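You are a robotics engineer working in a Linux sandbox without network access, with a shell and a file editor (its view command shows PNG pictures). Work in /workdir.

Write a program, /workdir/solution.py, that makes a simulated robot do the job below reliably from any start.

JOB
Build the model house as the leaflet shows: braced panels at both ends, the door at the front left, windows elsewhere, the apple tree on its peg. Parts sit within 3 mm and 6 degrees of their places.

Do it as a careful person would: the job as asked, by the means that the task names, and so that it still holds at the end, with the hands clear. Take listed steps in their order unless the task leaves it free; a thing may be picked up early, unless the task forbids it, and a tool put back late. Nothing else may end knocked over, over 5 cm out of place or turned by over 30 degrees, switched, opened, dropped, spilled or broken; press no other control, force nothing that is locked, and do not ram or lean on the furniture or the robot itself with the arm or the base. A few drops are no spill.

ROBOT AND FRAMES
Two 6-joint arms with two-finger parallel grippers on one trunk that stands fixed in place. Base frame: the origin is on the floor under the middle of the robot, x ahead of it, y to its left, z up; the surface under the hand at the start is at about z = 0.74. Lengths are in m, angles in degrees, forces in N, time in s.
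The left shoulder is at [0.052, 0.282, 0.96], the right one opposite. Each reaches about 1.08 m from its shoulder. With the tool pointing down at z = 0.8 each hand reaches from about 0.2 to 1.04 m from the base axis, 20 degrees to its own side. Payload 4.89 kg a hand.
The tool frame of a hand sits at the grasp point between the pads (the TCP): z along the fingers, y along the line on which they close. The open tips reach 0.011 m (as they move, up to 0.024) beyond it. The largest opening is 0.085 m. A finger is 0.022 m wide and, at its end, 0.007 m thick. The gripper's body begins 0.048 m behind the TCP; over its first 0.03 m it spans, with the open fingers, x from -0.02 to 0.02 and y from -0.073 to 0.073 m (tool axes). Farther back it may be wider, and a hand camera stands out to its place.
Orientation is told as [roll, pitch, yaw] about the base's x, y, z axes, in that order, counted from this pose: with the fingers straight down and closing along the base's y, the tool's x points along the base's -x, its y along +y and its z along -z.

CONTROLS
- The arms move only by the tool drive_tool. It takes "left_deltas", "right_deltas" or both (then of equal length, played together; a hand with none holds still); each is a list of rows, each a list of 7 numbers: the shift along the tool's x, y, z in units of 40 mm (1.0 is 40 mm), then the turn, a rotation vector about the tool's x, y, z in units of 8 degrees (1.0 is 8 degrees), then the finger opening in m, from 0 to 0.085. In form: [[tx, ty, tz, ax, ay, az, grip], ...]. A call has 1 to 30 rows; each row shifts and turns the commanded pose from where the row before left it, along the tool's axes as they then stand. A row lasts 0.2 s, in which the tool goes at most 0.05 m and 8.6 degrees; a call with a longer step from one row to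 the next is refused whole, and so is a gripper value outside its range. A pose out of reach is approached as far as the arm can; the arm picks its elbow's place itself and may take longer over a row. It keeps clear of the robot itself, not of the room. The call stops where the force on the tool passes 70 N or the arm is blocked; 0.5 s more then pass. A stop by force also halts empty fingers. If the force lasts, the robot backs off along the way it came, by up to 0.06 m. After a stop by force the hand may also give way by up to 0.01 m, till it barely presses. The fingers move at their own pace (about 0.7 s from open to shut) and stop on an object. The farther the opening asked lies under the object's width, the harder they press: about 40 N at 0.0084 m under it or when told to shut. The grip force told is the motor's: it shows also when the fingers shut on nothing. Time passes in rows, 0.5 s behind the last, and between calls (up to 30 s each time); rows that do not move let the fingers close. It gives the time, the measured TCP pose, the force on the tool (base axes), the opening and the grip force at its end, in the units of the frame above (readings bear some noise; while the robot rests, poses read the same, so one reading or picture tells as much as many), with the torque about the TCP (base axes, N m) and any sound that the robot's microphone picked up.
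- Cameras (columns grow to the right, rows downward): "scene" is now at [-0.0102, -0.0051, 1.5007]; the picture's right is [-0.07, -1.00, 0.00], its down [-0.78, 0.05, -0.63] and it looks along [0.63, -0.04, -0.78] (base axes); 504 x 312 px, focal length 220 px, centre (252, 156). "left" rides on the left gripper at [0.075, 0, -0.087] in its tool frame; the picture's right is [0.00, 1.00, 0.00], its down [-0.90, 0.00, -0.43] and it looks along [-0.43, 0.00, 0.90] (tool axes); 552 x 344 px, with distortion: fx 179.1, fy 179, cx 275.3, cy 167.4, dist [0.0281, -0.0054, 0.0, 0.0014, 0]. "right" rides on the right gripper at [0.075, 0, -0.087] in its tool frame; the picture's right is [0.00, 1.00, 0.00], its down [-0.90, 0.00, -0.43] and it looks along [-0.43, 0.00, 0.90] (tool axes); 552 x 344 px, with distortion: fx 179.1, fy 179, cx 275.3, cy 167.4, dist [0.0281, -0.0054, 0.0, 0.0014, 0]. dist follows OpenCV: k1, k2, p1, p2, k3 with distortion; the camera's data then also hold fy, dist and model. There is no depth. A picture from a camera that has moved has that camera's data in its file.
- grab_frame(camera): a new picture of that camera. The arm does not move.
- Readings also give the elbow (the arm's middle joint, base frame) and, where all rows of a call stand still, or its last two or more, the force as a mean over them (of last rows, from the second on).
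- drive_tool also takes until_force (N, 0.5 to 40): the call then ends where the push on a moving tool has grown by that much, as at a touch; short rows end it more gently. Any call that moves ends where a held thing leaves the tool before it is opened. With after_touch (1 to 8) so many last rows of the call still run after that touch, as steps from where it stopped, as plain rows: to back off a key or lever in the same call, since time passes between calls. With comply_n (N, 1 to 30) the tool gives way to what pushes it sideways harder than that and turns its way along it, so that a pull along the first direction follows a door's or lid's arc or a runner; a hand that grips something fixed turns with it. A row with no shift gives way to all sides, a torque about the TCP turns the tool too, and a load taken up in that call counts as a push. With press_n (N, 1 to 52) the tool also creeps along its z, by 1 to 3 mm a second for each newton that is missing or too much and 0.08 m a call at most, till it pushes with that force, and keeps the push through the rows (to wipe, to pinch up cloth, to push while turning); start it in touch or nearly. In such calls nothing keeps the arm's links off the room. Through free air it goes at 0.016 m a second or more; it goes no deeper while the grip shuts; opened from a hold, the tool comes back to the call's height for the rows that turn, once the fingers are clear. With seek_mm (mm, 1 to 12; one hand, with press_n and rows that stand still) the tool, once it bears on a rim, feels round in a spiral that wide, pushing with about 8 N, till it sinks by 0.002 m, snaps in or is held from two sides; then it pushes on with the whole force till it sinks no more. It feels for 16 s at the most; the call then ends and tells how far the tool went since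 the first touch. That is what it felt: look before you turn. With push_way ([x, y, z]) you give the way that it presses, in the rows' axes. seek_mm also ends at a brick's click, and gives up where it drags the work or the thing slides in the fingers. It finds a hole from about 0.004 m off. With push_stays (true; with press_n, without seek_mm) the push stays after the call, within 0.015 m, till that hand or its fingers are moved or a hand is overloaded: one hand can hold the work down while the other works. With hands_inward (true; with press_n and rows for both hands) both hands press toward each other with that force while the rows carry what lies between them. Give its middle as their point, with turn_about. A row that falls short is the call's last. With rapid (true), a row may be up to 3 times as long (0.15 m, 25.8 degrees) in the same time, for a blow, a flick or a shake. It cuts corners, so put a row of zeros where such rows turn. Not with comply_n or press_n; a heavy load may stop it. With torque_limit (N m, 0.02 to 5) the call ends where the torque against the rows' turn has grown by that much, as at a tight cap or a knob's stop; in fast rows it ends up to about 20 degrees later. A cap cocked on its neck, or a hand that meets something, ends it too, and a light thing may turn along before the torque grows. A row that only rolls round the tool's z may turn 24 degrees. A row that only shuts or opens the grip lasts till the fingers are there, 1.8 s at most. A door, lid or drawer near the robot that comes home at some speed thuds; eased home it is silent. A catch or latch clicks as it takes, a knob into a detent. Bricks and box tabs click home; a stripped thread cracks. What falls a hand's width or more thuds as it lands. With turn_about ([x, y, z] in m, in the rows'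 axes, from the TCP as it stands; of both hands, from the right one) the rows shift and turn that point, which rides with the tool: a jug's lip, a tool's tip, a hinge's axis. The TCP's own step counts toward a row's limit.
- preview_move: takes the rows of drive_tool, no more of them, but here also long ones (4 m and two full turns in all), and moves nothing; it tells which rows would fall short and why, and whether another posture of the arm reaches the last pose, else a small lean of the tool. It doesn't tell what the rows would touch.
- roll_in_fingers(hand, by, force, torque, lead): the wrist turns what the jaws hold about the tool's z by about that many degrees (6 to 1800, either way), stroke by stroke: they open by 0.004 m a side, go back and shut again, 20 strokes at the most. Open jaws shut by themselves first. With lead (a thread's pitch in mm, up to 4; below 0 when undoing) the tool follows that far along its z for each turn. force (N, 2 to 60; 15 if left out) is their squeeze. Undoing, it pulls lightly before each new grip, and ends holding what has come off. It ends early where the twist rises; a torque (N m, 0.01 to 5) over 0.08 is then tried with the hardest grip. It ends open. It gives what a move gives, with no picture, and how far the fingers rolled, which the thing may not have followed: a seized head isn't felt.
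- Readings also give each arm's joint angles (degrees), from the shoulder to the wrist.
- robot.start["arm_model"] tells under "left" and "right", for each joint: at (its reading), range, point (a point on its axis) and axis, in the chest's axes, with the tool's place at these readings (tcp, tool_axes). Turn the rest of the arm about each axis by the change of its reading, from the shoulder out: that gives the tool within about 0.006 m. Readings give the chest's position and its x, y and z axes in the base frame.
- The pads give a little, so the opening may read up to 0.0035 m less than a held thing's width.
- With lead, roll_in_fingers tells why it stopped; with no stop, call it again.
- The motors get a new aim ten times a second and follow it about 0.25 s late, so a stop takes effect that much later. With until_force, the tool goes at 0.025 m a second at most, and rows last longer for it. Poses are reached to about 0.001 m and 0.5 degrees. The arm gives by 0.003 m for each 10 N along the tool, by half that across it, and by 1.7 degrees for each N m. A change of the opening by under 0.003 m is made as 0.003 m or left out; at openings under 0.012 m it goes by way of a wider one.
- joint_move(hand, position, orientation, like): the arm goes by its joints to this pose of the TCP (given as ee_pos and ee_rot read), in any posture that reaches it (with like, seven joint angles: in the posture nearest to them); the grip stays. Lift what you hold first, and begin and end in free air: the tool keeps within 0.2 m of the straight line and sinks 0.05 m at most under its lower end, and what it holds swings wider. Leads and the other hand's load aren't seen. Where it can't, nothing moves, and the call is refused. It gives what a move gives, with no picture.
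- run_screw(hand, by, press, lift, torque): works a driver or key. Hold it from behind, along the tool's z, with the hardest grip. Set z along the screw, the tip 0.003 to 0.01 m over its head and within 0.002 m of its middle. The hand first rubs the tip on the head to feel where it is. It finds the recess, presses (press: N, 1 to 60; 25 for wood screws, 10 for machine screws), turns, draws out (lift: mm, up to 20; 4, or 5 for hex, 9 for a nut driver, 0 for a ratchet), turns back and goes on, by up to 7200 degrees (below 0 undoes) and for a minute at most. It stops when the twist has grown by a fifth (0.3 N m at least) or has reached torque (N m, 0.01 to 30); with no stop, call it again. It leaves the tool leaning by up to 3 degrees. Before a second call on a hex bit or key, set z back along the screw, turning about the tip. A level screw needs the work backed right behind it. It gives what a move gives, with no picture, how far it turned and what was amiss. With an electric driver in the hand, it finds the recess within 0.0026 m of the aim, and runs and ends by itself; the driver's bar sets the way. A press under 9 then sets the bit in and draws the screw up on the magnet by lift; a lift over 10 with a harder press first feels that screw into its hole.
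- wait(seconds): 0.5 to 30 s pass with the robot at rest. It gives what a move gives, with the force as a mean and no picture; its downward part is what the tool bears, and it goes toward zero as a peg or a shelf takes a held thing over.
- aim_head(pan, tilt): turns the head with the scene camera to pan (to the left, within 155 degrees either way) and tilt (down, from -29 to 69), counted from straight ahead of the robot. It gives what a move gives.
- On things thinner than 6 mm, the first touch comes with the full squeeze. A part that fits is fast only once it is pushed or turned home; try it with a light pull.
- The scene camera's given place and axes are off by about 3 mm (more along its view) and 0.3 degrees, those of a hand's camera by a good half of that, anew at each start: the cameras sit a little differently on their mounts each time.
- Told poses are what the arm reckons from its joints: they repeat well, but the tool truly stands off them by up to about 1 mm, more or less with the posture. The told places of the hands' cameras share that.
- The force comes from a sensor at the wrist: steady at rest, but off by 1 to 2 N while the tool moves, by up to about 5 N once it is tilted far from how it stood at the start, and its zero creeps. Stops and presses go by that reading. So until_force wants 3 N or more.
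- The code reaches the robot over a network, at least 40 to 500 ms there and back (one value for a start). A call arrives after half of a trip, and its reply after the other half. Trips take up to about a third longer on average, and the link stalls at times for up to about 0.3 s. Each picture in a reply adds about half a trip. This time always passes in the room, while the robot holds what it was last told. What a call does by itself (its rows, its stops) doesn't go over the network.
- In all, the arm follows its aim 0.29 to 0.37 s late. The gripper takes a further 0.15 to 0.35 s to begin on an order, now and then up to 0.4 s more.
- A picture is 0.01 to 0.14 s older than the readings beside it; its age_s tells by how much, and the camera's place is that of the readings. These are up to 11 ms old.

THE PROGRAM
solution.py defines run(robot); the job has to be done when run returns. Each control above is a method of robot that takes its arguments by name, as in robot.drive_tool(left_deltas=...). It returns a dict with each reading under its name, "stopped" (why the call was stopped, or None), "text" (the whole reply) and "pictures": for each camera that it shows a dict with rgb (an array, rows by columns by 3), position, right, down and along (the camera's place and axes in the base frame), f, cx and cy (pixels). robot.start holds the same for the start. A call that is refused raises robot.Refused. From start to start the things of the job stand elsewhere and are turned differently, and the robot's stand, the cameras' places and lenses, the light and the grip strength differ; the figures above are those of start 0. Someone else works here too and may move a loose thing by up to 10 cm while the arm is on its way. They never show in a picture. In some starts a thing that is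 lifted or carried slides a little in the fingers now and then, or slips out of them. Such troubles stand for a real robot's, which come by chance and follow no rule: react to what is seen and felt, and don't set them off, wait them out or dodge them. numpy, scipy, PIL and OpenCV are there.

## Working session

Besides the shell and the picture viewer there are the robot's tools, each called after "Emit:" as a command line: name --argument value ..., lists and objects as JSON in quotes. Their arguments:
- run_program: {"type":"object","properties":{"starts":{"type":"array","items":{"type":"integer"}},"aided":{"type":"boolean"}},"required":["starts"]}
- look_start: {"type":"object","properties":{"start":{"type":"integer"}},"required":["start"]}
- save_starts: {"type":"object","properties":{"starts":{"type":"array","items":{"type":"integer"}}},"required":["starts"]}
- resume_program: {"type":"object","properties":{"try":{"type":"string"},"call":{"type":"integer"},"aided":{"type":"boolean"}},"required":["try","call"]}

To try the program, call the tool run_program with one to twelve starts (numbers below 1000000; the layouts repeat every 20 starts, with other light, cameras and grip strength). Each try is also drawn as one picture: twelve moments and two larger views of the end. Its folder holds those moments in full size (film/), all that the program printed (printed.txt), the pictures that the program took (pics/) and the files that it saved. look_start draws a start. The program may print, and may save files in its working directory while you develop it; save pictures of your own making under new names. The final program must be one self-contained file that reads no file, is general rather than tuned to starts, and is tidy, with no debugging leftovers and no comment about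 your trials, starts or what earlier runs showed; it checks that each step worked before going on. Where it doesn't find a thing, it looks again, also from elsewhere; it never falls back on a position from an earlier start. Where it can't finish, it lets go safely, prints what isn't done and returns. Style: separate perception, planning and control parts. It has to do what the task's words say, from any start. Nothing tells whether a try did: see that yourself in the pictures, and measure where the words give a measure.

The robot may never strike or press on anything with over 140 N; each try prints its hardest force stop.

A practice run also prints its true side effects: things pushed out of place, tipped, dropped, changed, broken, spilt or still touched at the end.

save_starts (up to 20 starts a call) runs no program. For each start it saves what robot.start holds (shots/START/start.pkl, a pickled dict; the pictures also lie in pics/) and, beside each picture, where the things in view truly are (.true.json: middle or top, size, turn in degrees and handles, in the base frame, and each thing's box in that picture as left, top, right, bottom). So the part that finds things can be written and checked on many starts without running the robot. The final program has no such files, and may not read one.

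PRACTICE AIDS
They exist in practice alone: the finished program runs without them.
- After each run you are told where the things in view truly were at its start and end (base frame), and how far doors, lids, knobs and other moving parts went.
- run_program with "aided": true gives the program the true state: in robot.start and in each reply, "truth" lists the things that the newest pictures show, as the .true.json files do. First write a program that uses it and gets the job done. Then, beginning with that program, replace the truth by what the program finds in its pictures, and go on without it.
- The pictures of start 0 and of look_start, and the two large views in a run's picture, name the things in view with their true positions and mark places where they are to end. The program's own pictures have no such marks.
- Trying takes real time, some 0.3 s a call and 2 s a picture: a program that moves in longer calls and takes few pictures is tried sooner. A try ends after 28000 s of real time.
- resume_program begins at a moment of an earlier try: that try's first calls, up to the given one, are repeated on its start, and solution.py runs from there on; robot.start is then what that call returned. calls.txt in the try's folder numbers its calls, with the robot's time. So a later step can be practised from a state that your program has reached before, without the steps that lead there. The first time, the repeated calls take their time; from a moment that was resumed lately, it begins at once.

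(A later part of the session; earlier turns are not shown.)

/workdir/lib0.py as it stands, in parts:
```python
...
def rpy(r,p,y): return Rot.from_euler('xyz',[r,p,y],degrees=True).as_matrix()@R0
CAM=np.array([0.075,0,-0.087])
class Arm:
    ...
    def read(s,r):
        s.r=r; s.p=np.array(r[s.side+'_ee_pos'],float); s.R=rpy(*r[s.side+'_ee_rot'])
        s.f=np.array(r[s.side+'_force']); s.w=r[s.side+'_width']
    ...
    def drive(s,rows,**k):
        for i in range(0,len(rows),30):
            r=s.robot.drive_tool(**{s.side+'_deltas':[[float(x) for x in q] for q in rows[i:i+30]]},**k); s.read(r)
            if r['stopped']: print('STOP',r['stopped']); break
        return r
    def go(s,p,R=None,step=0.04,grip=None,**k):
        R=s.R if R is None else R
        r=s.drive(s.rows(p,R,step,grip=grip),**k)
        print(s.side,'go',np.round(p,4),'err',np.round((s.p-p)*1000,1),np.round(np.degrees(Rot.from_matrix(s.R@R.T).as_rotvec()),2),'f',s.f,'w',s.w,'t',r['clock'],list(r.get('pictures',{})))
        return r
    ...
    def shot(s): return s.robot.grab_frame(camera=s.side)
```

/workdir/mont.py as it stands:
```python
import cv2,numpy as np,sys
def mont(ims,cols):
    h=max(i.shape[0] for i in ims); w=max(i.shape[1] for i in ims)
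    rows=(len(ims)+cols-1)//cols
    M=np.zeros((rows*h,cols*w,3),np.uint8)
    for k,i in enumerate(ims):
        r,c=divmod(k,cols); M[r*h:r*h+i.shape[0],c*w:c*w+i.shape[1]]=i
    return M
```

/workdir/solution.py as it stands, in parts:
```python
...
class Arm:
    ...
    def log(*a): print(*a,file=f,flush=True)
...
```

```bash
mkdir -p /workdir/src; cd /workdir; cat > src/a_geometry.py <<'E'
"""Builds the model house of the leaflet with a two-armed robot.

The file has five parts: geometry, the kit (shapes and places of the parts),
perception, planning, and control with the job itself.
Lengths are in metres and angles in degrees; shapes are drawn in millimetres.
"""
import itertools

import cv2
import numpy as np
from scipy.spatial import ConvexHull
from scipy.spatial.transform import Rotation

# =============================================================================
# Geometry
# =============================================================================

MM = 0.001
UP = np.array([0.0, 0.0, 1.0])


def unit(v):
    return v / np.maximum(np.linalg.norm(v, axis=-1, keepdims=True), 1e-12)


def wrap(angle, period=360.0):
    return (angle + period / 2) % period - period / 2


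def frame(rotation=np.eye(3), position=(0, 0, 0)):
    pose = np.eye(4)
    pose[:3, :3] = rotation
    pose[:3, 3] = position
    return pose


def turn(axis, angle):
    """Rotation matrix of so many degrees about a unit axis."""
    return cv2.Rodrigues(np.radians(angle) * np.asarray(axis, float))[0]


def upright(x=0.0, y=0.0, z=0.0, yaw=0.0):
    return frame(turn(UP, yaw), (x, y, z))


def inverse(pose):
    return frame(pose[:3, :3].T, -pose[:3, :3].T @ pose[:3, 3])


def carry(pose, points):
    return np.asarray(points) @ pose[:3, :3].T + pose[:3, 3]


def shifted(pose, offset):
    return frame(pose[:3, :3], pose[:3, 3] + offset)


def raised(pose, height):
    return shifted(pose, UP * height)


def nudged(pose, step, pivot):
    """The pose shifted by step[:3] and turned by the rotation vector step[3:] about a point."""
    rotation = turn(step[3:], 1.0)
    return frame(rotation @ pose[:3, :3], pivot + rotation @ (pose[:3, 3] - pivot) + step[:3])


def turn_vector(rotation):
    return np.degrees(Rotation.from_matrix(rotation).as_rotvec())


def turn_between(a, b):
    """Angle from one pose's orientation to another's."""
    cosine = (np.sum(a[:3, :3] * b[:3, :3]) - 1) / 2
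    return np.degrees(np.arccos(np.clip(cosine, -1, 1)))


def swing(a, b):
    """The shortest rotation that brings direction a onto direction b."""
    axis = np.cross(a, b)
    if np.linalg.norm(axis) < 1e-9:
        axis = np.cross(a, np.eye(3)[np.argmin(np.abs(a))])
    return turn(unit(axis), np.degrees(np.arccos(np.clip(a @ b, -1, 1))))


def blend(a, b, share):
    rotation = turn(turn_vector(b[:3, :3] @ a[:3, :3].T), share)
    return frame(rotation @ a[:3, :3], a[:3, 3] + share * (b[:3, 3] - a[:3, 3]))


def yaw_of(pose):
    return np.degrees(np.arctan2(pose[1, 0] - pose[0, 1], pose[0, 0] + pose[1, 1]))


def tilt_of(pose):
    return np.degrees(np.arccos(np.clip(pose[2, 2], -1, 1)))


class Solid:
    """A convex body of one material: the hull of some points, given in millimetres."""

    def __init__(self, points, material):
        points = np.asarray(points, float) * MM
        hull = ConvexHull(points)
        planes = []
        for plane in hull.equations:
            if not any(np.abs(plane - other).max() < 1e-6 for other in planes):
                planes.append(plane)
        planes = np.array(planes)
        self.points = points[hull.vertices]
        self.normals, self.offsets = planes[:, :3], -planes[:, 3]
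        self.material = material
        self.touch = np.abs(self.points @ self.normals.T - self.offsets) < 1e-7

    def gap(self, points):
        """Distance of points from the body, never overrated; negative inside."""
        return (points @ self.normals.T - self.offsets).max(-1)

    def hit(self, origin, rays, shrink=0.0):
        """Where rays from one origin enter the body, in ray lengths; inf where they miss."""
        room = (self.offsets - shrink - self.normals @ origin).astype(rays.dtype)
        slope = np.tensordot(self.normals.astype(rays.dtype), rays, (1, -1))
        room = room.reshape((-1,) + (1,) * (slope.ndim - 1))
        with np.errstate(divide="ignore", invalid="ignore"):
            way = room / slope
        enter = np.where(slope < 0, way, -np.inf).max(0)
        leave = np.where(slope >= 0, way, np.inf).min(0)
        return np.where((enter < leave) & (enter > 0), enter, np.inf)

    def edges(self):
        """Both ends and both face normals of each edge."""
        shared = self.touch.T.astype(int) @ self.touch
        for i, j in zip(*np.nonzero(np.triu(shared, 1) >= 2)):
            ends = self.points[self.touch[:, i] & self.touch[:, j]]
            yield ends[0], ends[-1], self.normals[i], self.normals[j]

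    def skin(self, spacing):
        """Points spread over the faces, with their normals and the area each stands for."""
        points, normals, areas = [], [], []
        for normal, on_face in zip(self.normals, self.touch.T):
            corners = self.points[on_face]
            u = unit(min(corners[1:] - corners[0], key=np.linalg.norm))
            axes = np.array([u, np.cross(normal, u)])
            flat = (corners - corners[0]) @ axes.T
            low, high = flat.min(0), flat.max(0)
            counts = np.maximum(1, np.round((high - low) / spacing)).astype(int)
            lines = [a + (np.arange(n) + 0.5) / n * (b - a) for a, b, n in zip(low, high, counts)]
            grid = corners[0] + np.array(list(itertools.product(*lines))) @ axes
            grid = grid[self.gap(grid) < 1e-7]
            grid = grid if len(grid) else corners.mean(0, keepdims=True)
            points.append(grid)
            normals.append(np.tile(normal, (len(grid), 1)))
            areas.append(np.full(len(grid), ConvexHull(flat).volume / len(grid)))
        return np.vstack(points), np.vstack(normals), np.concatenate(areas)


def box(x, y, z, material):
    """A box; each extent is a (low, high) pair, or a size that is centred on zero."""
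    spans = [s if np.ndim(s) else (-s / 2, s / 2) for s in (x, y, z)]
    return Solid(list(itertools.product(*spans)), material)


def around(middle, size):
    return middle - size / 2, middle + size / 2


def prism(x, outline, material):
    """An outline in y and z, drawn out along x."""
    return Solid([(u, v, w) for u in x for v, w in outline], material)


def lathe(profile, material, at=(0, 0), sides=14):
    """A turned body around a vertical axis, from (radius, height) pairs."""
    angles = np.arange(sides) * 2 * np.pi / sides
    return Solid([(at[0] + r * np.cos(a), at[1] + r * np.sin(a), z)
                  for r, z in profile for a in angles], material)


def ball(middle, radius, material, rings=6, sides=12):
    angles = (np.arange(rings) + 0.5) * np.pi / rings
    profile = [(radius * np.sin(a), middle[2] + radius * np.cos(a)) for a in angles]
    return lathe(profile, material, middle[:2], sides)


class Shape:
    """A rigid thing made of convex solids; paints are regions that recolour its surface."""

    def __init__(self, solids, paints=(), spacing=0.004):
        self.solids, self.paints, self.spacing = list(solids), list(paints), spacing
        self.corners = np.vstack([s.points for s in self.solids])
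        self.low, self.high = self.corners.min(0), self.corners.max(0)
        self.middle = (self.low + self.high) / 2
        self.radius = np.linalg.norm(self.corners - self.middle, axis=1).max()
        self._outline = self._skin = None

    def gap(self, points):
        return np.min([s.gap(points) for s in self.solids], axis=0)

    def painted(self, points, materials):
        for paint in self.paints:
            materials = np.where(paint.gap(points) < 0, paint.material, materials)
        return materials

    def hit(self, origin, rays, shrink=0.0):
        """Way to the first hit of each ray, and the material there."""
        ways = np.array([s.hit(origin, rays, shrink) for s in self.solids])
        way = ways.min(0)
        materials = np.array([s.material for s in self.solids])[ways.argmin(0)]
        points = origin + rays * np.where(np.isfinite(way), way, 0)[..., None]
        return way, self.painted(points, materials)

    def outline(self):
        """Points on the outer edges: places, directions and the normals of both faces."""
        if self._outline is None:
            rows = []
            for solid in self.solids:
                for a, b, one, two in solid.edges():
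                    length = np.linalg.norm(b - a)
                    count = max(1, int(round(length / (0.5 * self.spacing))))
                    shares = (np.arange(count) + 0.5) / count
                    rows += [(a + s * (b - a), (b - a) / length, one, two) for s in shares]
            points, along, one, two = np.array(rows).transpose(1, 0, 2)
            cosine = np.sum(one * two, 1, keepdims=True)
            probes = (one + two, unit(two - cosine * one) - 0.2 * one,
                      unit(one - cosine * two) - 0.2 * two)
            free = np.all([self.gap(points + 0.2 * MM * p) > 0 for p in probes], axis=0)
            self._outline = points[free], along[free], one[free], two[free]
        return self._outline

    def skin(self):
        """Points on the outer faces: places, normals, areas and materials."""
        if self._skin is None:
            skins = [s.skin(self.spacing) for s in self.solids]
            points, normals, areas = (np.concatenate(column) for column in zip(*skins))
            materials = np.concatenate([np.full(len(k[0]), s.material) for s, k in zip(self.solids, skins)])
            materials = self.painted(points, materials)
            free = self.gap(points + 0.2 * MM * normals) > 0
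            self._skin = points[free], normals[free], areas[free], materials[free]
        return self._skin
E
cat > src/b_kit.py <<'E'


# =============================================================================
# The kit and the robot's hand
# =============================================================================

TABLE_Z = 0.74
(TABLE, TIMBER, PLASTER, WOOD, THATCH, GREEN, STONE, SLATE, BRICK, BLUE, PURPLE,
 BLACK, PAPER, UNKNOWN) = range(14)

SLATE_TOP, PLINTH_TOP = 18.0, 30.0
SOCKETS = [(x, y) for y in (37.5, -37.5) for x in (-75.0, 0.0, 75.0)]
TREE_PEG = (127.5, -52.0)


def base_shape():
    z, half = (SLATE_TOP, PLINTH_TOP), 11.5
    plinth = [box(190, y, z, STONE) for y in ((-57.5, -37.5 - half), 75 - 2 * half, (37.5 + half, 57.5))]
    plinth += [box(x, around(y, 2 * half), z, STONE) for y in (-37.5, 37.5)
               for x in ((-95, -75 - half), (half - 75, -half), (half, 75 - half), (75 + half, 95))]
    peg = lathe([(3.5, SLATE_TOP), (3.5, 27), (2, 30)], WOOD, TREE_PEG)
    return Shape([box((-115, 150), 160, (0, SLATE_TOP), SLATE), peg] + plinth)


def post_shape():
    ribs = [box(x, y, (12, 78), TIMBER) for x in ((-11, -3.25), (3.25, 11)) for y in ((-11, -3.25), (3.25, 11))]
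    pin = lathe([(3.5, 78), (3.5, 82), (2, 85)], WOOD)
    return Shape([box(22, 22, (0, 12), TIMBER), box(12, 12, (12, 78), TIMBER), pin] + ribs)


def panel_shape(paints):
    return Shape([box(51, 12, (0, 66), PLASTER), box((-30.5, -25.5), 5, (0, 66), WOOD),
                  box((25.5, 30.5), 5, (0, 66), WOOD)], paints)


def loft_shape():
    rims = []
    for side in (-75, 75):
        rims += [box(around(side + x, 5), 110, (7, 11), TIMBER) for x in (-10, 10)]
        rims += [box(around(side, 15), around(y, 5), (7, 11), TIMBER) for y in (-52.5, 52.5)]
    return Shape([box(175, 110, (0, 7), TIMBER), box(60, 16, (7, 25), WOOD)] + rims)


def gable_shape(paints=()):
    return Shape([prism((-7, 7), [(-49, 0), (49, 0), (49, 12), (0, 61), (-49, 12)], PLASTER)], paints)


def roof_shape():
    slopes = [prism((-101, 101), [(s * 73, 2), (s * 71, 0), (0, 71), (0, 75)], THATCH) for s in (-1, 1)]
    pegs = [box(around(x, 7), 7, (84, 92), WOOD) for x in (-77, 77)]
    pegs += [lathe([(2.5, 84), (2.5, 90)], WOOD, (x, 0)) for x in (-32, 32)]
    return Shape(slopes + [box(202, 16, (66, 84), THATCH)] + pegs)


def ridge_shape():
    flowers = [ball((x, 0, 20), 4.5, PURPLE) for x in (-48, -18, -6, 6, 18, 48)]
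    return Shape([box(110, 16, (0, 9), GREEN)] + flowers, spacing=0.003)


def chimney_shape():
    return Shape([box(21, 21, (0, 29), BRICK), box(24, 24, (29, 33), STONE),
                  lathe([(4.5, 33), (4.5, 40)], BRICK)], spacing=0.003)


def tree_shape():
    return Shape([lathe([(12, 0), (12, 5)], TIMBER), lathe([(7, 5), (6, 36)], TIMBER),
                  ball((0, 0, 51), 19, GREEN, 9, 18)])


def finger_tip(opening):
    """How far the pads reach beyond the tool's point, in millimetres."""
    return min(24.0, 11.0 + np.sqrt(57.15 ** 2 - (opening / MM / 2 - 5.2) ** 2) - 43.3)


def hand_shape(opening):
    """The gripper with its camera and wrist, in the tool's frame."""
    half, tip = opening / MM / 2, finger_tip(opening)
    knuckle = 62 + 11 * opening / 0.085
    solids = [box(40, 75, (-80, -48), BLACK), lathe([(40, -78), (40, -200)], BLACK)]
    for s in (-1, 1):
        pad = [(half, tip), (half + 7, tip), (half + 8, tip - 38), (half, tip - 38)]
        link = [(half + 7, tip - 18), (half + 29, tip - 46), (half + 7, tip - 48)]
        inner = [(half + 2, tip - 38), (half + 16, tip - 46), (22, -85), (8, -78)]
        outer = [(half + 29, tip - 40), (half + 18, tip - 46), (knuckle, -78), (30, -100)]
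        solids += [prism((-w, w), [(s * y, z) for y, z in outline], BLACK)
                   for w, outline in ((11, pad), (9, link), (20, inner), (12, outer))]
    return Shape(solids, spacing=0.006)
E
cat > src/c_perception.py <<'E'


# =============================================================================
# Perception
# =============================================================================

class Thing:
    """A shape at a pose in the base frame."""

    def __init__(self, kind, shape, pose):
        self.kind, self.shape, self.pose = kind, shape, pose

    def middle(self):
        return carry(self.pose, self.shape.middle)


class View:
    """One picture with its camera, and what the known things should look like in it."""

    _rays = {}

    def __init__(self, picture, mount=np.eye(4)):
        self.rgb = np.asarray(picture["rgb"], np.float32)
        self.size = np.array(self.rgb.shape[1::-1])
        self.focal = np.array([picture["f"], picture.get("fy", picture["f"])], float)
        self.centre = np.array([picture["cx"], picture["cy"]], float)
        self.lens = np.array(picture.get("dist", np.zeros(5)), float)
        axes = np.array([picture[key] for key in ("right", "down", "along")], float).T
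        self.told = frame(Rotation.from_matrix(axes).as_matrix(), picture["position"])
        self.pose = self.told @ mount
        self.own = []
        self.depth = self.label = self._likeness = None

    def pixels(self, points):
        """Pixels of points that are given in the camera's frame."""
        depth = np.maximum(points[..., 2], 0.002)
        x, y = np.clip(points[..., 0] / depth, -2, 2), np.clip(points[..., 1] / depth, -2, 2)
        k1, k2, p1, p2, k3 = self.lens
        r = x * x + y * y
        gain = 1 + r * (k1 + r * (k2 + r * k3))
        bent = (x * gain + 2 * p1 * x * y + p2 * (r + 2 * x * x), y * gain + 2 * p2 * x * y + p1 * (r + 2 * y * y))
        return np.stack(bent, -1) * self.focal + self.centre

    def project(self, points):
        return self.pixels(carry(inverse(self.pose), points))

    def rays(self):
        """The ray of every pixel in the camera's frame, of unit depth."""
        key = (*self.size, *self.focal, *self.centre, *self.lens)
        if key not in View._rays:
            grid = np.dstack(np.meshgrid(*map(np.arange, self.size))).astype(float)
            rays = np.dstack([(grid - self.centre) / self.focal, np.ones(grid.shape[:2])])
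            for _ in range(8):
                rays[..., :2] += (grid - self.pixels(rays)) / self.focal
            View._rays[key] = rays.astype(np.float32)
        return View._rays[key]

    def inside(self, pixels, margin=0):
        return np.all((pixels >= margin) & (pixels <= self.size - 1 - margin), axis=-1)

    def cells(self, pixels):
        """Row and column of the nearest pixels, for indexing."""
        index = np.clip(np.rint(pixels).astype(int), 0, self.size - 1)
        return index[..., 1], index[..., 0]

    def sample(self, pixels):
        return cv2.remap(self.rgb, pixels.astype(np.float32), None, cv2.INTER_CUBIC,
                         borderMode=cv2.BORDER_REPLICATE)

    def expect(self, things):
        """Draws depth and material of the table, the given things and the robot's own hands."""
        rays = self.rays()
        sinking = -(rays @ self.pose[2, :3].astype(np.float32))
        self.depth = np.float32(self.pose[2, 3] - TABLE_Z) / np.maximum(sinking, 1e-3)
        self.label = np.where(sinking > 0.15, TABLE, UNKNOWN).astype(np.uint8)
        for thing in list(things) + self.own:
            placed = inverse(self.pose) @ thing.pose
            origin, back = inverse(placed)[:3, 3], placed[:3, :3].astype(np.float32)
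            for solid in thing.shape.solids:
                corners = carry(placed, solid.points)
                if corners[:, 2].max() < 0.01:
                    continue
                pixels = self.pixels(corners)
                low = np.maximum(pixels.min(0) - 3, 0).astype(int)
                high = np.minimum(pixels.max(0) + 4, self.size).astype(int)
                if np.any(high <= low):
                    continue
                window = np.s_[low[1]:high[1], low[0]:high[0]]
                local = rays[window] @ back
                way = solid.hit(origin, local)
                nearer = way < self.depth[window]
                self.depth[window][nearer] = way[nearer]
                self.label[window][nearer] = thing.shape.painted(
                    origin + local[nearer] * way[nearer, None], solid.material)
        return self

    def likeness(self):
        """Log-likelihood of every pixel's colour under every material."""
        if self._likeness is None:
            self._likeness = colour_likeness(self.rgb)
        return self._likeness


def colour_features(rgb):
    """Brightness and two hues of each pixel, relative to the table top in the same picture."""
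    logs = np.log(cv2.GaussianBlur(rgb, (0, 0), 0.6) + 8)
    red, green, blue = np.moveaxis(logs, -1, 0)
    features = np.dstack([logs.mean(-1), red - green, blue - green])
    table = ((blue - red > 0.12) & (blue - red < 0.8) & (blue - green < 0.3) & (green > 4.3))[::3, ::3]
    if table.sum() < 200:
        return features - np.float32([5.05, -0.17, 0.11])
    return features - np.median(features[::3, ::3][table], axis=0)


def colour_likeness(rgb):
    features = colour_features(rgb)
    layers = np.full(rgb.shape[:2] + (UNKNOWN + 1,), -1.5, np.float32)
    for material, tones in COLOURS.items():
        best = np.float32(-6)
        for mean, spread in tones:
            scaled = (features - np.float32(mean)) / np.float32(spread)
            far = np.einsum("ijk,ijk->ij", scaled, scaled)
            best = np.maximum(best, np.float32(-2.8 - np.log(np.prod(spread))) - 4.5 * np.log1p(far / 6))
        layers[..., material] = best
    return layers


def trace_edges(view, shape, placed, reach):
    """Finds the shape's visible edges in the picture, near where the pose (camera frame) puts them.

    Gives the edge points, their normals and found places in the picture, and their weights;
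    a weight of zero marks an edge that should show but doesn't.
    """
    points, along, one, two = shape.outline()
    eye = inverse(placed)[:3, 3]
    sight = unit(eye - points)
    facing_one, facing_two = np.sum(one * sight, 1), np.sum(two * sight, 1)
    front, back = np.maximum(facing_one, facing_two), np.minimum(facing_one, facing_two)
    sharp = np.sum(one * two, 1) < 0.5
    rise = (inverse(placed) @ inverse(view.pose))[:3, 2]
    shade = (one - two) @ rise
    rim = (front > 0) & (back <= 0)
    crease = sharp & (back > 0.2) & (np.abs(shade) > 0.6)
    in_camera = carry(placed, points)
    pixels = view.pixels(in_camera)
    keep = (rim | crease) & view.inside(pixels, reach + 4) & (in_camera[:, 2] > 0.02)
    keep &= np.abs(np.sum(along * sight, 1)) < 0.95
    keep[keep] = shape.hit(eye, points[keep] - eye, 0.1 * MM)[0] > 0.995
    points, along, one, two, sight, pixels, rim, shade, depth = (
        a[keep] for a in (points, along, one, two, sight, pixels, rim, shade, in_camera[:, 2]))
    if not len(points):
        return points, pixels, pixels, np.zeros(0)

    across = unit(np.cross(along, sight))
    outward = np.where(rim, np.sum(across * (one + two), 1), -np.sum(across * (one - two), 1) * shade)
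    across *= np.sign(outward)[:, None] * (depth / view.focal[0])[:, None]
    tangent = unit(view.pixels(carry(placed, points + MM * along)) - pixels)
    normal = tangent[:, ::-1] * (1, -1)
    normal *= np.sign(np.sum(normal * (view.pixels(carry(placed, points + across)) - pixels), 1))[:, None]

    materials, clear = [], np.ones(len(points), bool)
    for side in (-1.2, 1.2):
        way, own = shape.hit(eye, points + side * across - eye)
        cell = view.cells(pixels + side * normal)
        materials.append(np.where(way * depth < view.depth[cell] + MM, own, view.label[cell]))
        clear &= view.depth[view.cells(pixels + 2 * side * normal)] > depth - 0.006
    inner, outer = materials
    alike = inner == outer
    clear &= (view.depth[view.cells(pixels)] > depth - 0.002) & ~(alike & rim)
    points, pixels, normal, tangent, inner, outer, alike = (
        a[clear] for a in (points, pixels, normal, tangent, inner, outer, alike))
    if not len(points):
        return points, pixels, pixels, np.zeros(0)

    steps = np.arange(-reach - 2, reach + 2.1, 0.5)
    line = pixels[:, None] + steps[:, None] * normal[:, None]
    colours = sum(view.sample(line + s * tangent[:, None]) for s in (-0.6, 0.6)) / 2
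    slope = colours[:, 2:] - colours[:, :-2]
    strength = np.linalg.norm(slope, axis=2)[:, 2:-2]
    rows, columns = view.cells(line)
    likeness = view.likeness()
    lead = likeness[rows, columns, inner[:, None]] - likeness[rows, columns, outer[:, None]]
    fits = np.clip((lead[:, :-6] - lead[:, 6:]) / 3, 0, 1)
    fits = np.where(alike[:, None], slope.sum(2)[:, 2:-2] < 0, fits)
    peak = (strength[:, 1:-1] >= strength[:, :-2]) & (strength[:, 1:-1] > strength[:, 2:])
    offsets = steps[4:-4]
    merit = peak * fits[:, 1:-1] * np.minimum(strength[:, 1:-1], 40) * np.exp(-0.5 * (offsets / reach) ** 2)
    best, index = merit.argmax(1), np.arange(len(points))
    before, top, after = (strength[index, best + k] for k in range(3))
    found = offsets[best] + 0.25 * (before - after) / np.minimum(before - 2 * top + after, -1e-6)
    weight = np.clip((merit[index, best] - 3) / 20, 0, 1) * np.where(alike, 0.4, 1)
    return points, normal, pixels + found[:, None] * normal, weight


class Fit:
    """Outcome of matching a shape's edges: the values, their spread, and the share that matched."""

    def __init__(self, values, covariance, matched, count):
        self.values, self.covariance, self.matched, self.count = values, covariance, matched, count


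def match_edges(shape, views, place, spread, reaches=(4, 2.5, 1.5)):
    """Finds the values with which place(values), the shape's pose in each camera, fits the edges.

    spread is how far each value is expected to lie from zero.
    """
    spread = np.asarray(spread, float)
    scaled = np.zeros(len(spread))
    for reach in reaches:
        traces = [trace_edges(v, shape, p, reach) for v, p in zip(views, place(scaled * spread))]
        weight = np.concatenate([t[3] for t in traces])

        def misses(values):
            return np.concatenate([np.sum(normal * (view.pixels(carry(placed, points)) - found), 1)
                                   for view, placed, (points, normal, found, _)
                                   in zip(views, place(values * spread), traces)])

        miss = misses(scaled)
        slopes = np.array([(misses(scaled + 0.01 * e) - miss) / 0.01 for e in np.eye(len(spread))]).T
        step = np.zeros(len(spread))
        for scale in (0.6, 0.4, 0.3, 0.25, 0.25):
            trust = weight / (1 + ((miss + slopes @ step) / (scale * reach)) ** 2) ** 2 / 0.5 ** 2
            normal_matrix = slopes.T @ (trust[:, None] * slopes) + np.eye(len(spread))
            step = -np.linalg.solve(normal_matrix, slopes.T @ (trust * miss) + scaled)
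        scaled += step
    good = (weight > 0) & (np.abs(miss + slopes @ step) < 0.7)
    return Fit(scaled * spread, np.linalg.inv(normal_matrix) * np.outer(spread, spread),
               good.mean() if len(good) else 0.0, int(good.sum()))


def refine(shape, pose, views, spread, reaches=(4, 2.5, 1.5), axes=np.eye(3), pivot=None):
    """The pose that fits the pictures' edges; spread bounds shift and turn along the given axes."""
    pivot = carry(pose, shape.middle) if pivot is None else pivot
    cameras = [inverse(view.pose) for view in views]
    free = np.flatnonzero(spread)

    def moved(values):
        step = np.zeros(6)
        step[free] = values
        return nudged(pose, np.concatenate([axes @ step[:3], axes @ step[3:]]), pivot)

    def place(values):
        placed = moved(values)
        return [camera @ placed for camera in cameras]

    fit = match_edges(shape, views, place, np.asarray(spread)[free], reaches)
    return moved(fit.values), fit
E
cat > src/b2_colours.py <<'E'


COLOURS = {
    TABLE: [((0, 0, 0), (0.2, 0.04, 0.04))],
    TIMBER: [((-1.2, 0.65, -0.7), (0.4, 0.15, 0.2))],
    PLASTER: [((0.2, 0.25, -0.32), (0.25, 0.05, 0.08))],
    WOOD: [((-0.1, 0.4, -0.55), (0.3, 0.06, 0.1))],
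    THATCH: [((-0.55, 0.35, -0.9), (0.25, 0.05, 0.15))],
    GREEN: [((-0.9, -0.4, -1.0), (0.3, 0.2, 0.3))],
    STONE: [((0, 0.23, -0.2), (0.25, 0.04, 0.05))],
    SLATE: [((-1, 0.05, -0.08), (0.4, 0.08, 0.06))],
    BRICK: [((-0.8, 0.95, -0.6), (0.3, 0.15, 0.15))],
    BLUE: [((-0.7, -0.6, 0.45), (0.3, 0.2, 0.15))],
    PURPLE: [((-0.5, 0.6, 0.7), (0.3, 0.2, 0.25))],
    BLACK: [((-1.7, 0.15, -0.1), (0.4, 0.1, 0.1))],
    PAPER: [((0.2, 0.2, -0.15), (0.2, 0.04, 0.04))],
}
E
cat > dev.py <<'E'
import glob,json,pickle,time,sys
for _f in sorted(glob.glob('/workdir/src/[a-y]*.py'),key=lambda f:(f.split('/')[-1][0],f.split('/')[-1][1]!='_',f)): exec(compile(open(_f).read(),_f,'exec'))
from mont import mont
np.set_printoptions(precision=2,suppress=True,linewidth=170)
def loadpic(base):
    p=json.load(open(base+'.json')); p['rgb']=cv2.imread(base+'.png')[:,:,::-1]; return p
R0=np.diag([-1.,1,-1])
_a=unit(np.array([-0.43,0,0.903])); CAMT=frame(np.array([[0,1,0],np.cross(_a,[0,1,0]),_a]).T,(0.075,0,-0.087))
def overlay(view,items,scale=3,crop=None,dots=True):
    im=cv2.resize(np.clip(view.rgb,0,255).astype(np.uint8)[:,:,::-1],None,fx=scale,fy=scale,interpolation=cv2.INTER_CUBIC)
    allp=[]
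    for shape,pose in items:
        placed=inverse(view.pose)@pose
        pts,n,found,w=trace_edges(view,shape,placed,1.5)
        px=view.pixels(carry(placed,pts)); allp.append(px)
        for p,f,ww,nn in zip(px,found,w,n):
            c=(0,255,0) if ww>0 and abs((p-f)@nn)<0.7 else (0,0,255)
            if dots: cv2.circle(im,tuple(np.rint(((p+.5)*scale-.5)*16).astype(int)),16,c,-1,cv2.LINE_AA,4)
    if crop:
        c=np.mean([view.project(carry(p,s.middle)) for s,p in items],0)
        x,y=np.clip(c-crop/2,0,view.size-crop).astype(int); im=im[y*scale:(y+crop)*scale,x*scale:(x+crop)*scale]
    return im
E
cat > cal0.py <<'E'
from dev import *
def V(n,mount=np.eye(4),w=0.085):
    v=View(loadpic('runs/004_start0/'+n),mount); v.own=[Thing('hand',hand_shape(w),v.told@inverse(CAMT))]; return v
if __name__=='__main__':
    t=time.time(); B=base_shape(); B.outline(); print(time.time()-t,len(B.outline()[0]))
    vs=[V(f'base{k}') for k in range(4)]
    t=time.time(); [v.expect([]) for v in vs]; print('expect',time.time()-t)
    t=time.time(); [v.likeness() for v in vs]; print('like',time.time()-t)
    P0=upright(0.615,0.0155,0.74,-90)
    def place(x):
        m=nudged(np.eye(4),x[:6],np.zeros(3)); P=nudged(P0,np.r_[x[6:9],0,0,x[9]],P0[:3,3])
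        return [inverse(v.told@m)@P for v in vs]
    t=time.time(); f=match_edges(B,vs,place,[.002]*3+[.3]*3+[.003,.003,.001,1],(5,4,2.5,1.5)); print(time.time()-t)
    print(f.values*np.r_[[1000]*3,1,1,1,[1000]*3,1],f.matched,f.count)
    m=nudged(np.eye(4),f.values[:6],np.zeros(3)); P=nudged(P0,np.r_[f.values[6:9],0,0,f.values[9]],P0[:3,3])
    for v in vs:
        v.pose=v.told@m
        Q,g=refine(B,P,[v],[.002]*3+[.5]*3,(1.5,1.5)); print(g.values*[1000,1000,1000,1,1,1],g.matched,np.sqrt(np.diag(g.covariance))*[1000,1000,1000,1,1,1])
    im=overlay(vs[1],[(B,P)],2); hand=cv2.resize((vs[1].label==BLACK).astype(np.uint8),None,fx=2,fy=2)
    cv2.drawContours(im,cv2.findContours(hand,1,2)[0],-1,(255,0,255),1)
    cv2.imwrite('v/a.png',im)
E
python3 cal0.py
```

```text
0.03653216361999512 1610
expect 0.147538423538208
like 0.3219270706176758
0.1564488410949707
[-0.14  0.63 -2.45  0.03 -0.14  0.75  2.66 -0.47 -0.68 -0.92] 0.5649045114862995 2041
[ 0.2   0.2   0.56  0.04 -0.29  0.03] 0.5619266055045872 [0.05 0.08 0.08 0.07 0.09 0.04]
[-0.12 -0.27 -0.01  0.14  0.04  0.06] 0.5779153766769866 [0.06 0.1  0.06 0.06 0.05 0.04]
[-0.2  -0.83  0.33  0.52 -0.05  0.05] 0.6142241379310345 [0.06 0.08 0.08 0.09 0.12 0.04]
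[ 0.61  0.65 -0.51 -0.12  1.36  0.12] 0.6439482961222092 [0.07 0.07 0.08 0.05 0.12 0.04]
```

View /workdir/v/a.png

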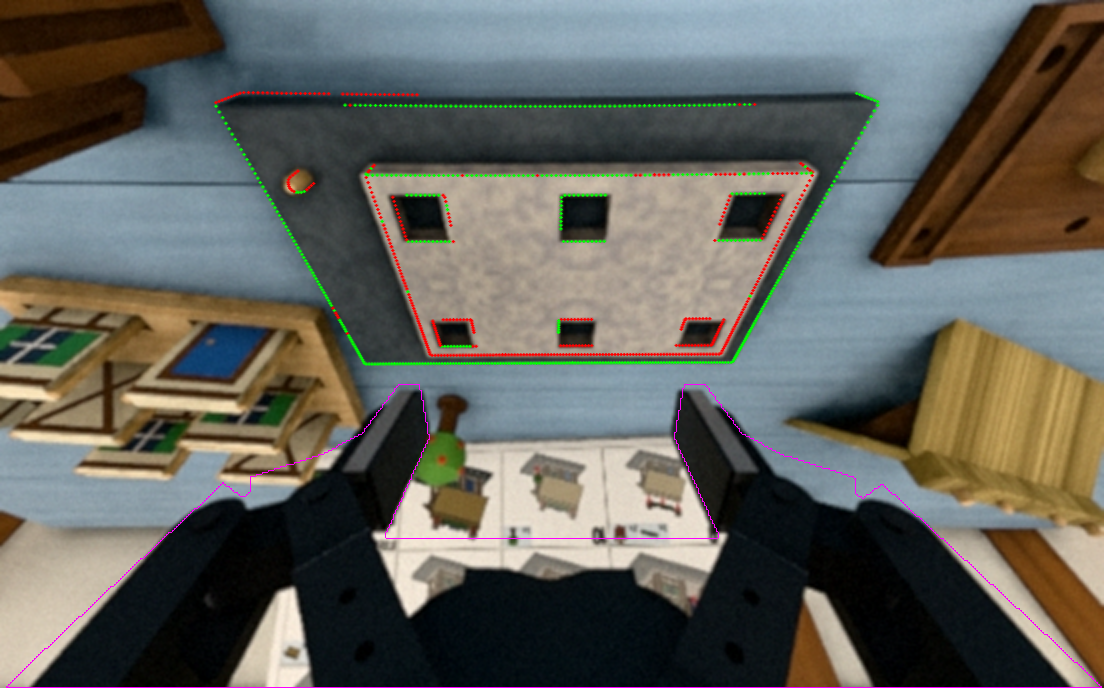

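```bash
cd /workdir; cat lib0.py > solution.py; cat >> solution.py <<'E'
import json,builtins
def run(robot):
    global print
    f=open('log.txt','w'); print=lambda *a: builtins.print(*a,file=f,flush=True)
    L=Arm(robot,'left'); Rr=Arm(robot,'right')
    def save(A,name):
        r=A.shot(); p=r['pictures'][A.side]
        d={k:(v.tolist() if hasattr(v,'tolist') else v) for k,v in p.items() if k!='rgb'}; d['w']=A.w; d['tcp']=A.p.tolist()
        cv2.imwrite(name+'.png',p['rgb'][:,:,::-1]); json.dump(d,open(name+'.json','w'))
    def at(A,name,p,R):
        A.go(p,R); A.read(robot.wait(seconds=0.5)); save(A,name)
    def view(A,name,P,d,yaw,tilt,off=0.15):
        R=rpy(0,25.5-tilt,yaw)
        al=R@np.array([-0.43,0,0.903]); dn=R@np.array([-0.903,0,-0.43])
        t=np.array(P)-al*d+dn*off*d-R@CAM
        A.go([A.p[0],A.p[1],max(A.p[2],0.93)]); A.go([t[0],t[1],max(t[2],0.93)],R); at(A,name,t,R)
    def cal(A):
        k=0
        for z in (0.86,0.95):
            for yaw in (-135,-45,45,135) if z<0.9 else (90,0,-90):
                at(A,f'cal{A.side}{k}',[0.6,0.0,z],rpy(0,0,yaw)); k+=1
        for p in ([0.62,0.1,0.88],[0.62,-0.1,0.88],[0.52,0,0.88]):
            at(A,f'cal{A.side}{k}',p,rpy(0,0,0)); k+=1
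        A.go([0.5,0,1.0])
    L.go([0.55,0.5,1.05]); Rr.go([0.6,0,0.95]); cal(Rr)
    for k,(yaw,tilt,d) in enumerate([(-12,10,0.15),(78,10,0.15),(78,55,0.15),(-102,60,0.15)]): view(Rr,f'ridge{k}',[0.385,-0.064,0.75],d,yaw,tilt,0.05)
    for k,(yaw,tilt,d) in enumerate([(0,30,0.16),(90,30,0.16),(60,60,0.16)]): view(Rr,f'tree{k}',[0.771,-0.091,0.785],d,yaw,tilt,0.0)
    # lift a braced panel and show it
    Rr.go([Rr.p[0],Rr.p[1],0.95]); Rr.go([0.701,-0.296,0.9],rpy(0,0,82),grip=0.028); Rr.go([0.701,-0.296,0.815],until_force=5); save(Rr,'panelopen')
    Rr.grip=0; Rr.drive([[0]*7]); save(Rr,'panelheld'); Rr.go([0.701,-0.296,0.95]); Rr.go([0.5,-0.15,1.05],rpy(0,0,0)); save(Rr,'panelair')
    L.go([0.5,0.15,1.05],rpy(0,-60,-90)); at(L,'panelside',[0.5,-0.03,1.05],rpy(0,-60,-90))
    L.go([0.5,0.35,1.05],rpy(0,0,0))
    Rr.go([0.701,-0.296,0.95],rpy(0,0,82)); Rr.go([0.701,-0.296,0.88]); Rr.go([0.701,-0.296,0.815],until_force=5); Rr.grip=0.028; Rr.drive([[0]*6+[0.028]]); Rr.go([0.701,-0.296,0.95])
    Rr.go([0.45,-0.5,1.1],rpy(0,0,0),grip=0.085)
    L.go([0.6,0,0.95]); cal(L)
    # undersides
    def under(A,B,name,p,yaw,w,s):
        A.go([p[0],p[1],0.95],rpy(0,0,yaw),grip=w); A.go([p[0],p[1],p[2]+0.04]); A.go(p,until_force=5); save(A,name+'open'); p=A.p.copy()
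        A.grip=0; A.drive([[0]*7]); save(A,name+'held'); A.go([p[0],p[1],1.0]); A.go([0.55,s*0.08,1.1],rpy(0,-45,-s*90))
        B.go([0.55,-s*0.3,1.0],rpy(0,-75,s*90)); at(B,name+'under',[0.55,-s*(0.07 if name!='roof' else 0.12),1.04],rpy(0,-85,s*90)); B.go([0.55,-s*0.3,1.0]); B.go([0.45,-s*0.5,1.1],rpy(0,0,0))
        A.go([p[0],p[1],1.0],rpy(0,0,yaw)); A.go(p+[0,0,0.02]); A.go(p,until_force=5); A.grip=w; A.drive([[0]*6+[w]]); A.go([p[0],p[1],0.98])
    under(L,Rr,'chim',[0.453,0.275,0.775],-10,0.045,1)
    under(L,Rr,'roof',[0.775,0.3417,0.835],67,0.035,1)
    under(Rr,L,'tree',[0.771,-0.091,0.80],0,0.06,-1)
E
```

```text
(no output)
```

Emit:
run_program --starts '[0]'

```text
start 0: the program ran to its end; ended at 310 s after 177 calls; force stops 0; side effects: none; picture: runs/007_start0/film.png
truly, at the start (base frame, m): slate base middle [0.615, -0.002, 0.755], turned -90.0 degrees; grooved post middle [0.438, -0.284, 0.783], turned -142.0 degrees; grooved post middle [0.509, -0.141, 0.783], turned -90.0 degrees; grooved post middle [0.621, -0.459, 0.783], turned 83.0 degrees; grooved post middle [0.423, -0.181, 0.783], turned 45.0 degrees; grooved post middle [0.534, -0.187, 0.783], turned 46.0 degrees; grooved post middle [0.507, -0.472, 0.783], turned -151.0 degrees; braced panel middle [0.701, -0.296, 0.779], turned -98.0 degrees; braced panel middle [0.763, -0.215, 0.779], turned -98.0 degrees; window panel middle [0.75, -0.304, 0.779], turned -98.0 degrees; window panel middle [0.651, -0.289, 0.779], turned -98.0 degrees; window panel middle [0.714, -0.207, 0.779], turned -98.0 degrees; door panel middle [0.664, -0.2, 0.779], turned -98.0 degrees; loft floor middle [0.557, 0.272, 0.752], turned -86.0 degrees; gable middle [0.572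, -0.388, 0.771], turned -105.0 degrees; gable middle [0.723, -0.423, 0.771], turned -106.0 degrees
truly, at the end (base frame, m): slate base middle [0.615, -0.002, 0.755], turned -90.0 degrees; grooved post middle [0.438, -0.284, 0.783], turned -142.0 degrees; grooved post middle [0.509, -0.141, 0.783], turned -90.0 degrees; grooved post middle [0.621, -0.459, 0.783], turned 83.0 degrees; grooved post middle [0.423, -0.181, 0.783], turned 45.0 degrees; grooved post middle [0.534, -0.187, 0.783], turned 46.0 degrees; grooved post middle [0.507, -0.472, 0.783], turned -151.0 degrees; braced panel middle [0.7, -0.295, 0.779], turned -98.0 degrees; braced panel middle [0.763, -0.215, 0.779], turned -98.0 degrees; window panel middle [0.75, -0.304, 0.779], turned -98.0 degrees; window panel middle [0.651, -0.289, 0.779], turned -98.0 degrees; window panel middle [0.714, -0.207, 0.779], turned -98.0 degrees; door panel middle [0.664, -0.2, 0.779], turned -98.0 degrees; loft floor middle [0.557, 0.272, 0.752], turned -86.0 degrees; gable middle [0.572, -0.388, 0.771], turned -105.0 degrees; gable middle [0.723, -0.423, 0.771], turned -106.0 degrees
```

```bash
cd /workdir; grep STOP runs/007_start0/log.txt | cut -c1-120; python3 -c "
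import re
for l in open('runs/007_start0/log.txt'):
    m=re.search(r'err \[(.*?)\]',l)
    if m and max(abs(float(x)) for x in m.group(1).split())>2: print(l.strip()[:110])
from mont import *
ims=[]
for n,(x,y) in [('ridge2',(275,160)),('ridge3',(275,160)),('tree2',(275,165)),('panelheld',(275,200)),('panelside',(275,190)),('chimunder',(275,200)),('roofunder',(275,190)),('treeunder',(275,200))]:
    i=cv2.imread(f'runs/007_start0/{n}.png')
    h=75 if n!='roofunder' else 150
    i=cv2.rotate(i[y-h:y+h,x-h:x+h],cv2.ROTATE_180)
    ims.append(cv2.resize(i,(450,450),interpolation=cv2.INTER_CUBIC))
cv2.imwrite(f'v/a.png',mont(ims,4))
"
```

```text
STOP stopped in row 2 (right hand): the force on the tool changed by as much as was asked; the commanded pose now lies o
STOP stopped in row 1 (left hand): the force on the tool changed by as much as was asked; the commanded pose now lies on
STOP stopped in row 1 (left hand): the force on the tool changed by as much as was asked; the commanded pose now lies on
right go [ 0.701 -0.296  0.815] err [-0.1  0.1  2.3] [0. 0. 0.] f [-0.1 -0.6  0.7] w 0.012 t 136.3 []
left go [0.4528 0.2751 0.7748] err [-0.3 -0.1  3.2] [0. 0. 0.] f [-0.2 -0.3  0.2] w 0.0244 t 226.9 []
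left go [0.7752 0.3419 0.8347] err [0.5 0.  7.3] [-0.05  0.13 -0.  ] f [-0.1 -0.1 -1.5] w 0.0181 t 266.5 []
```

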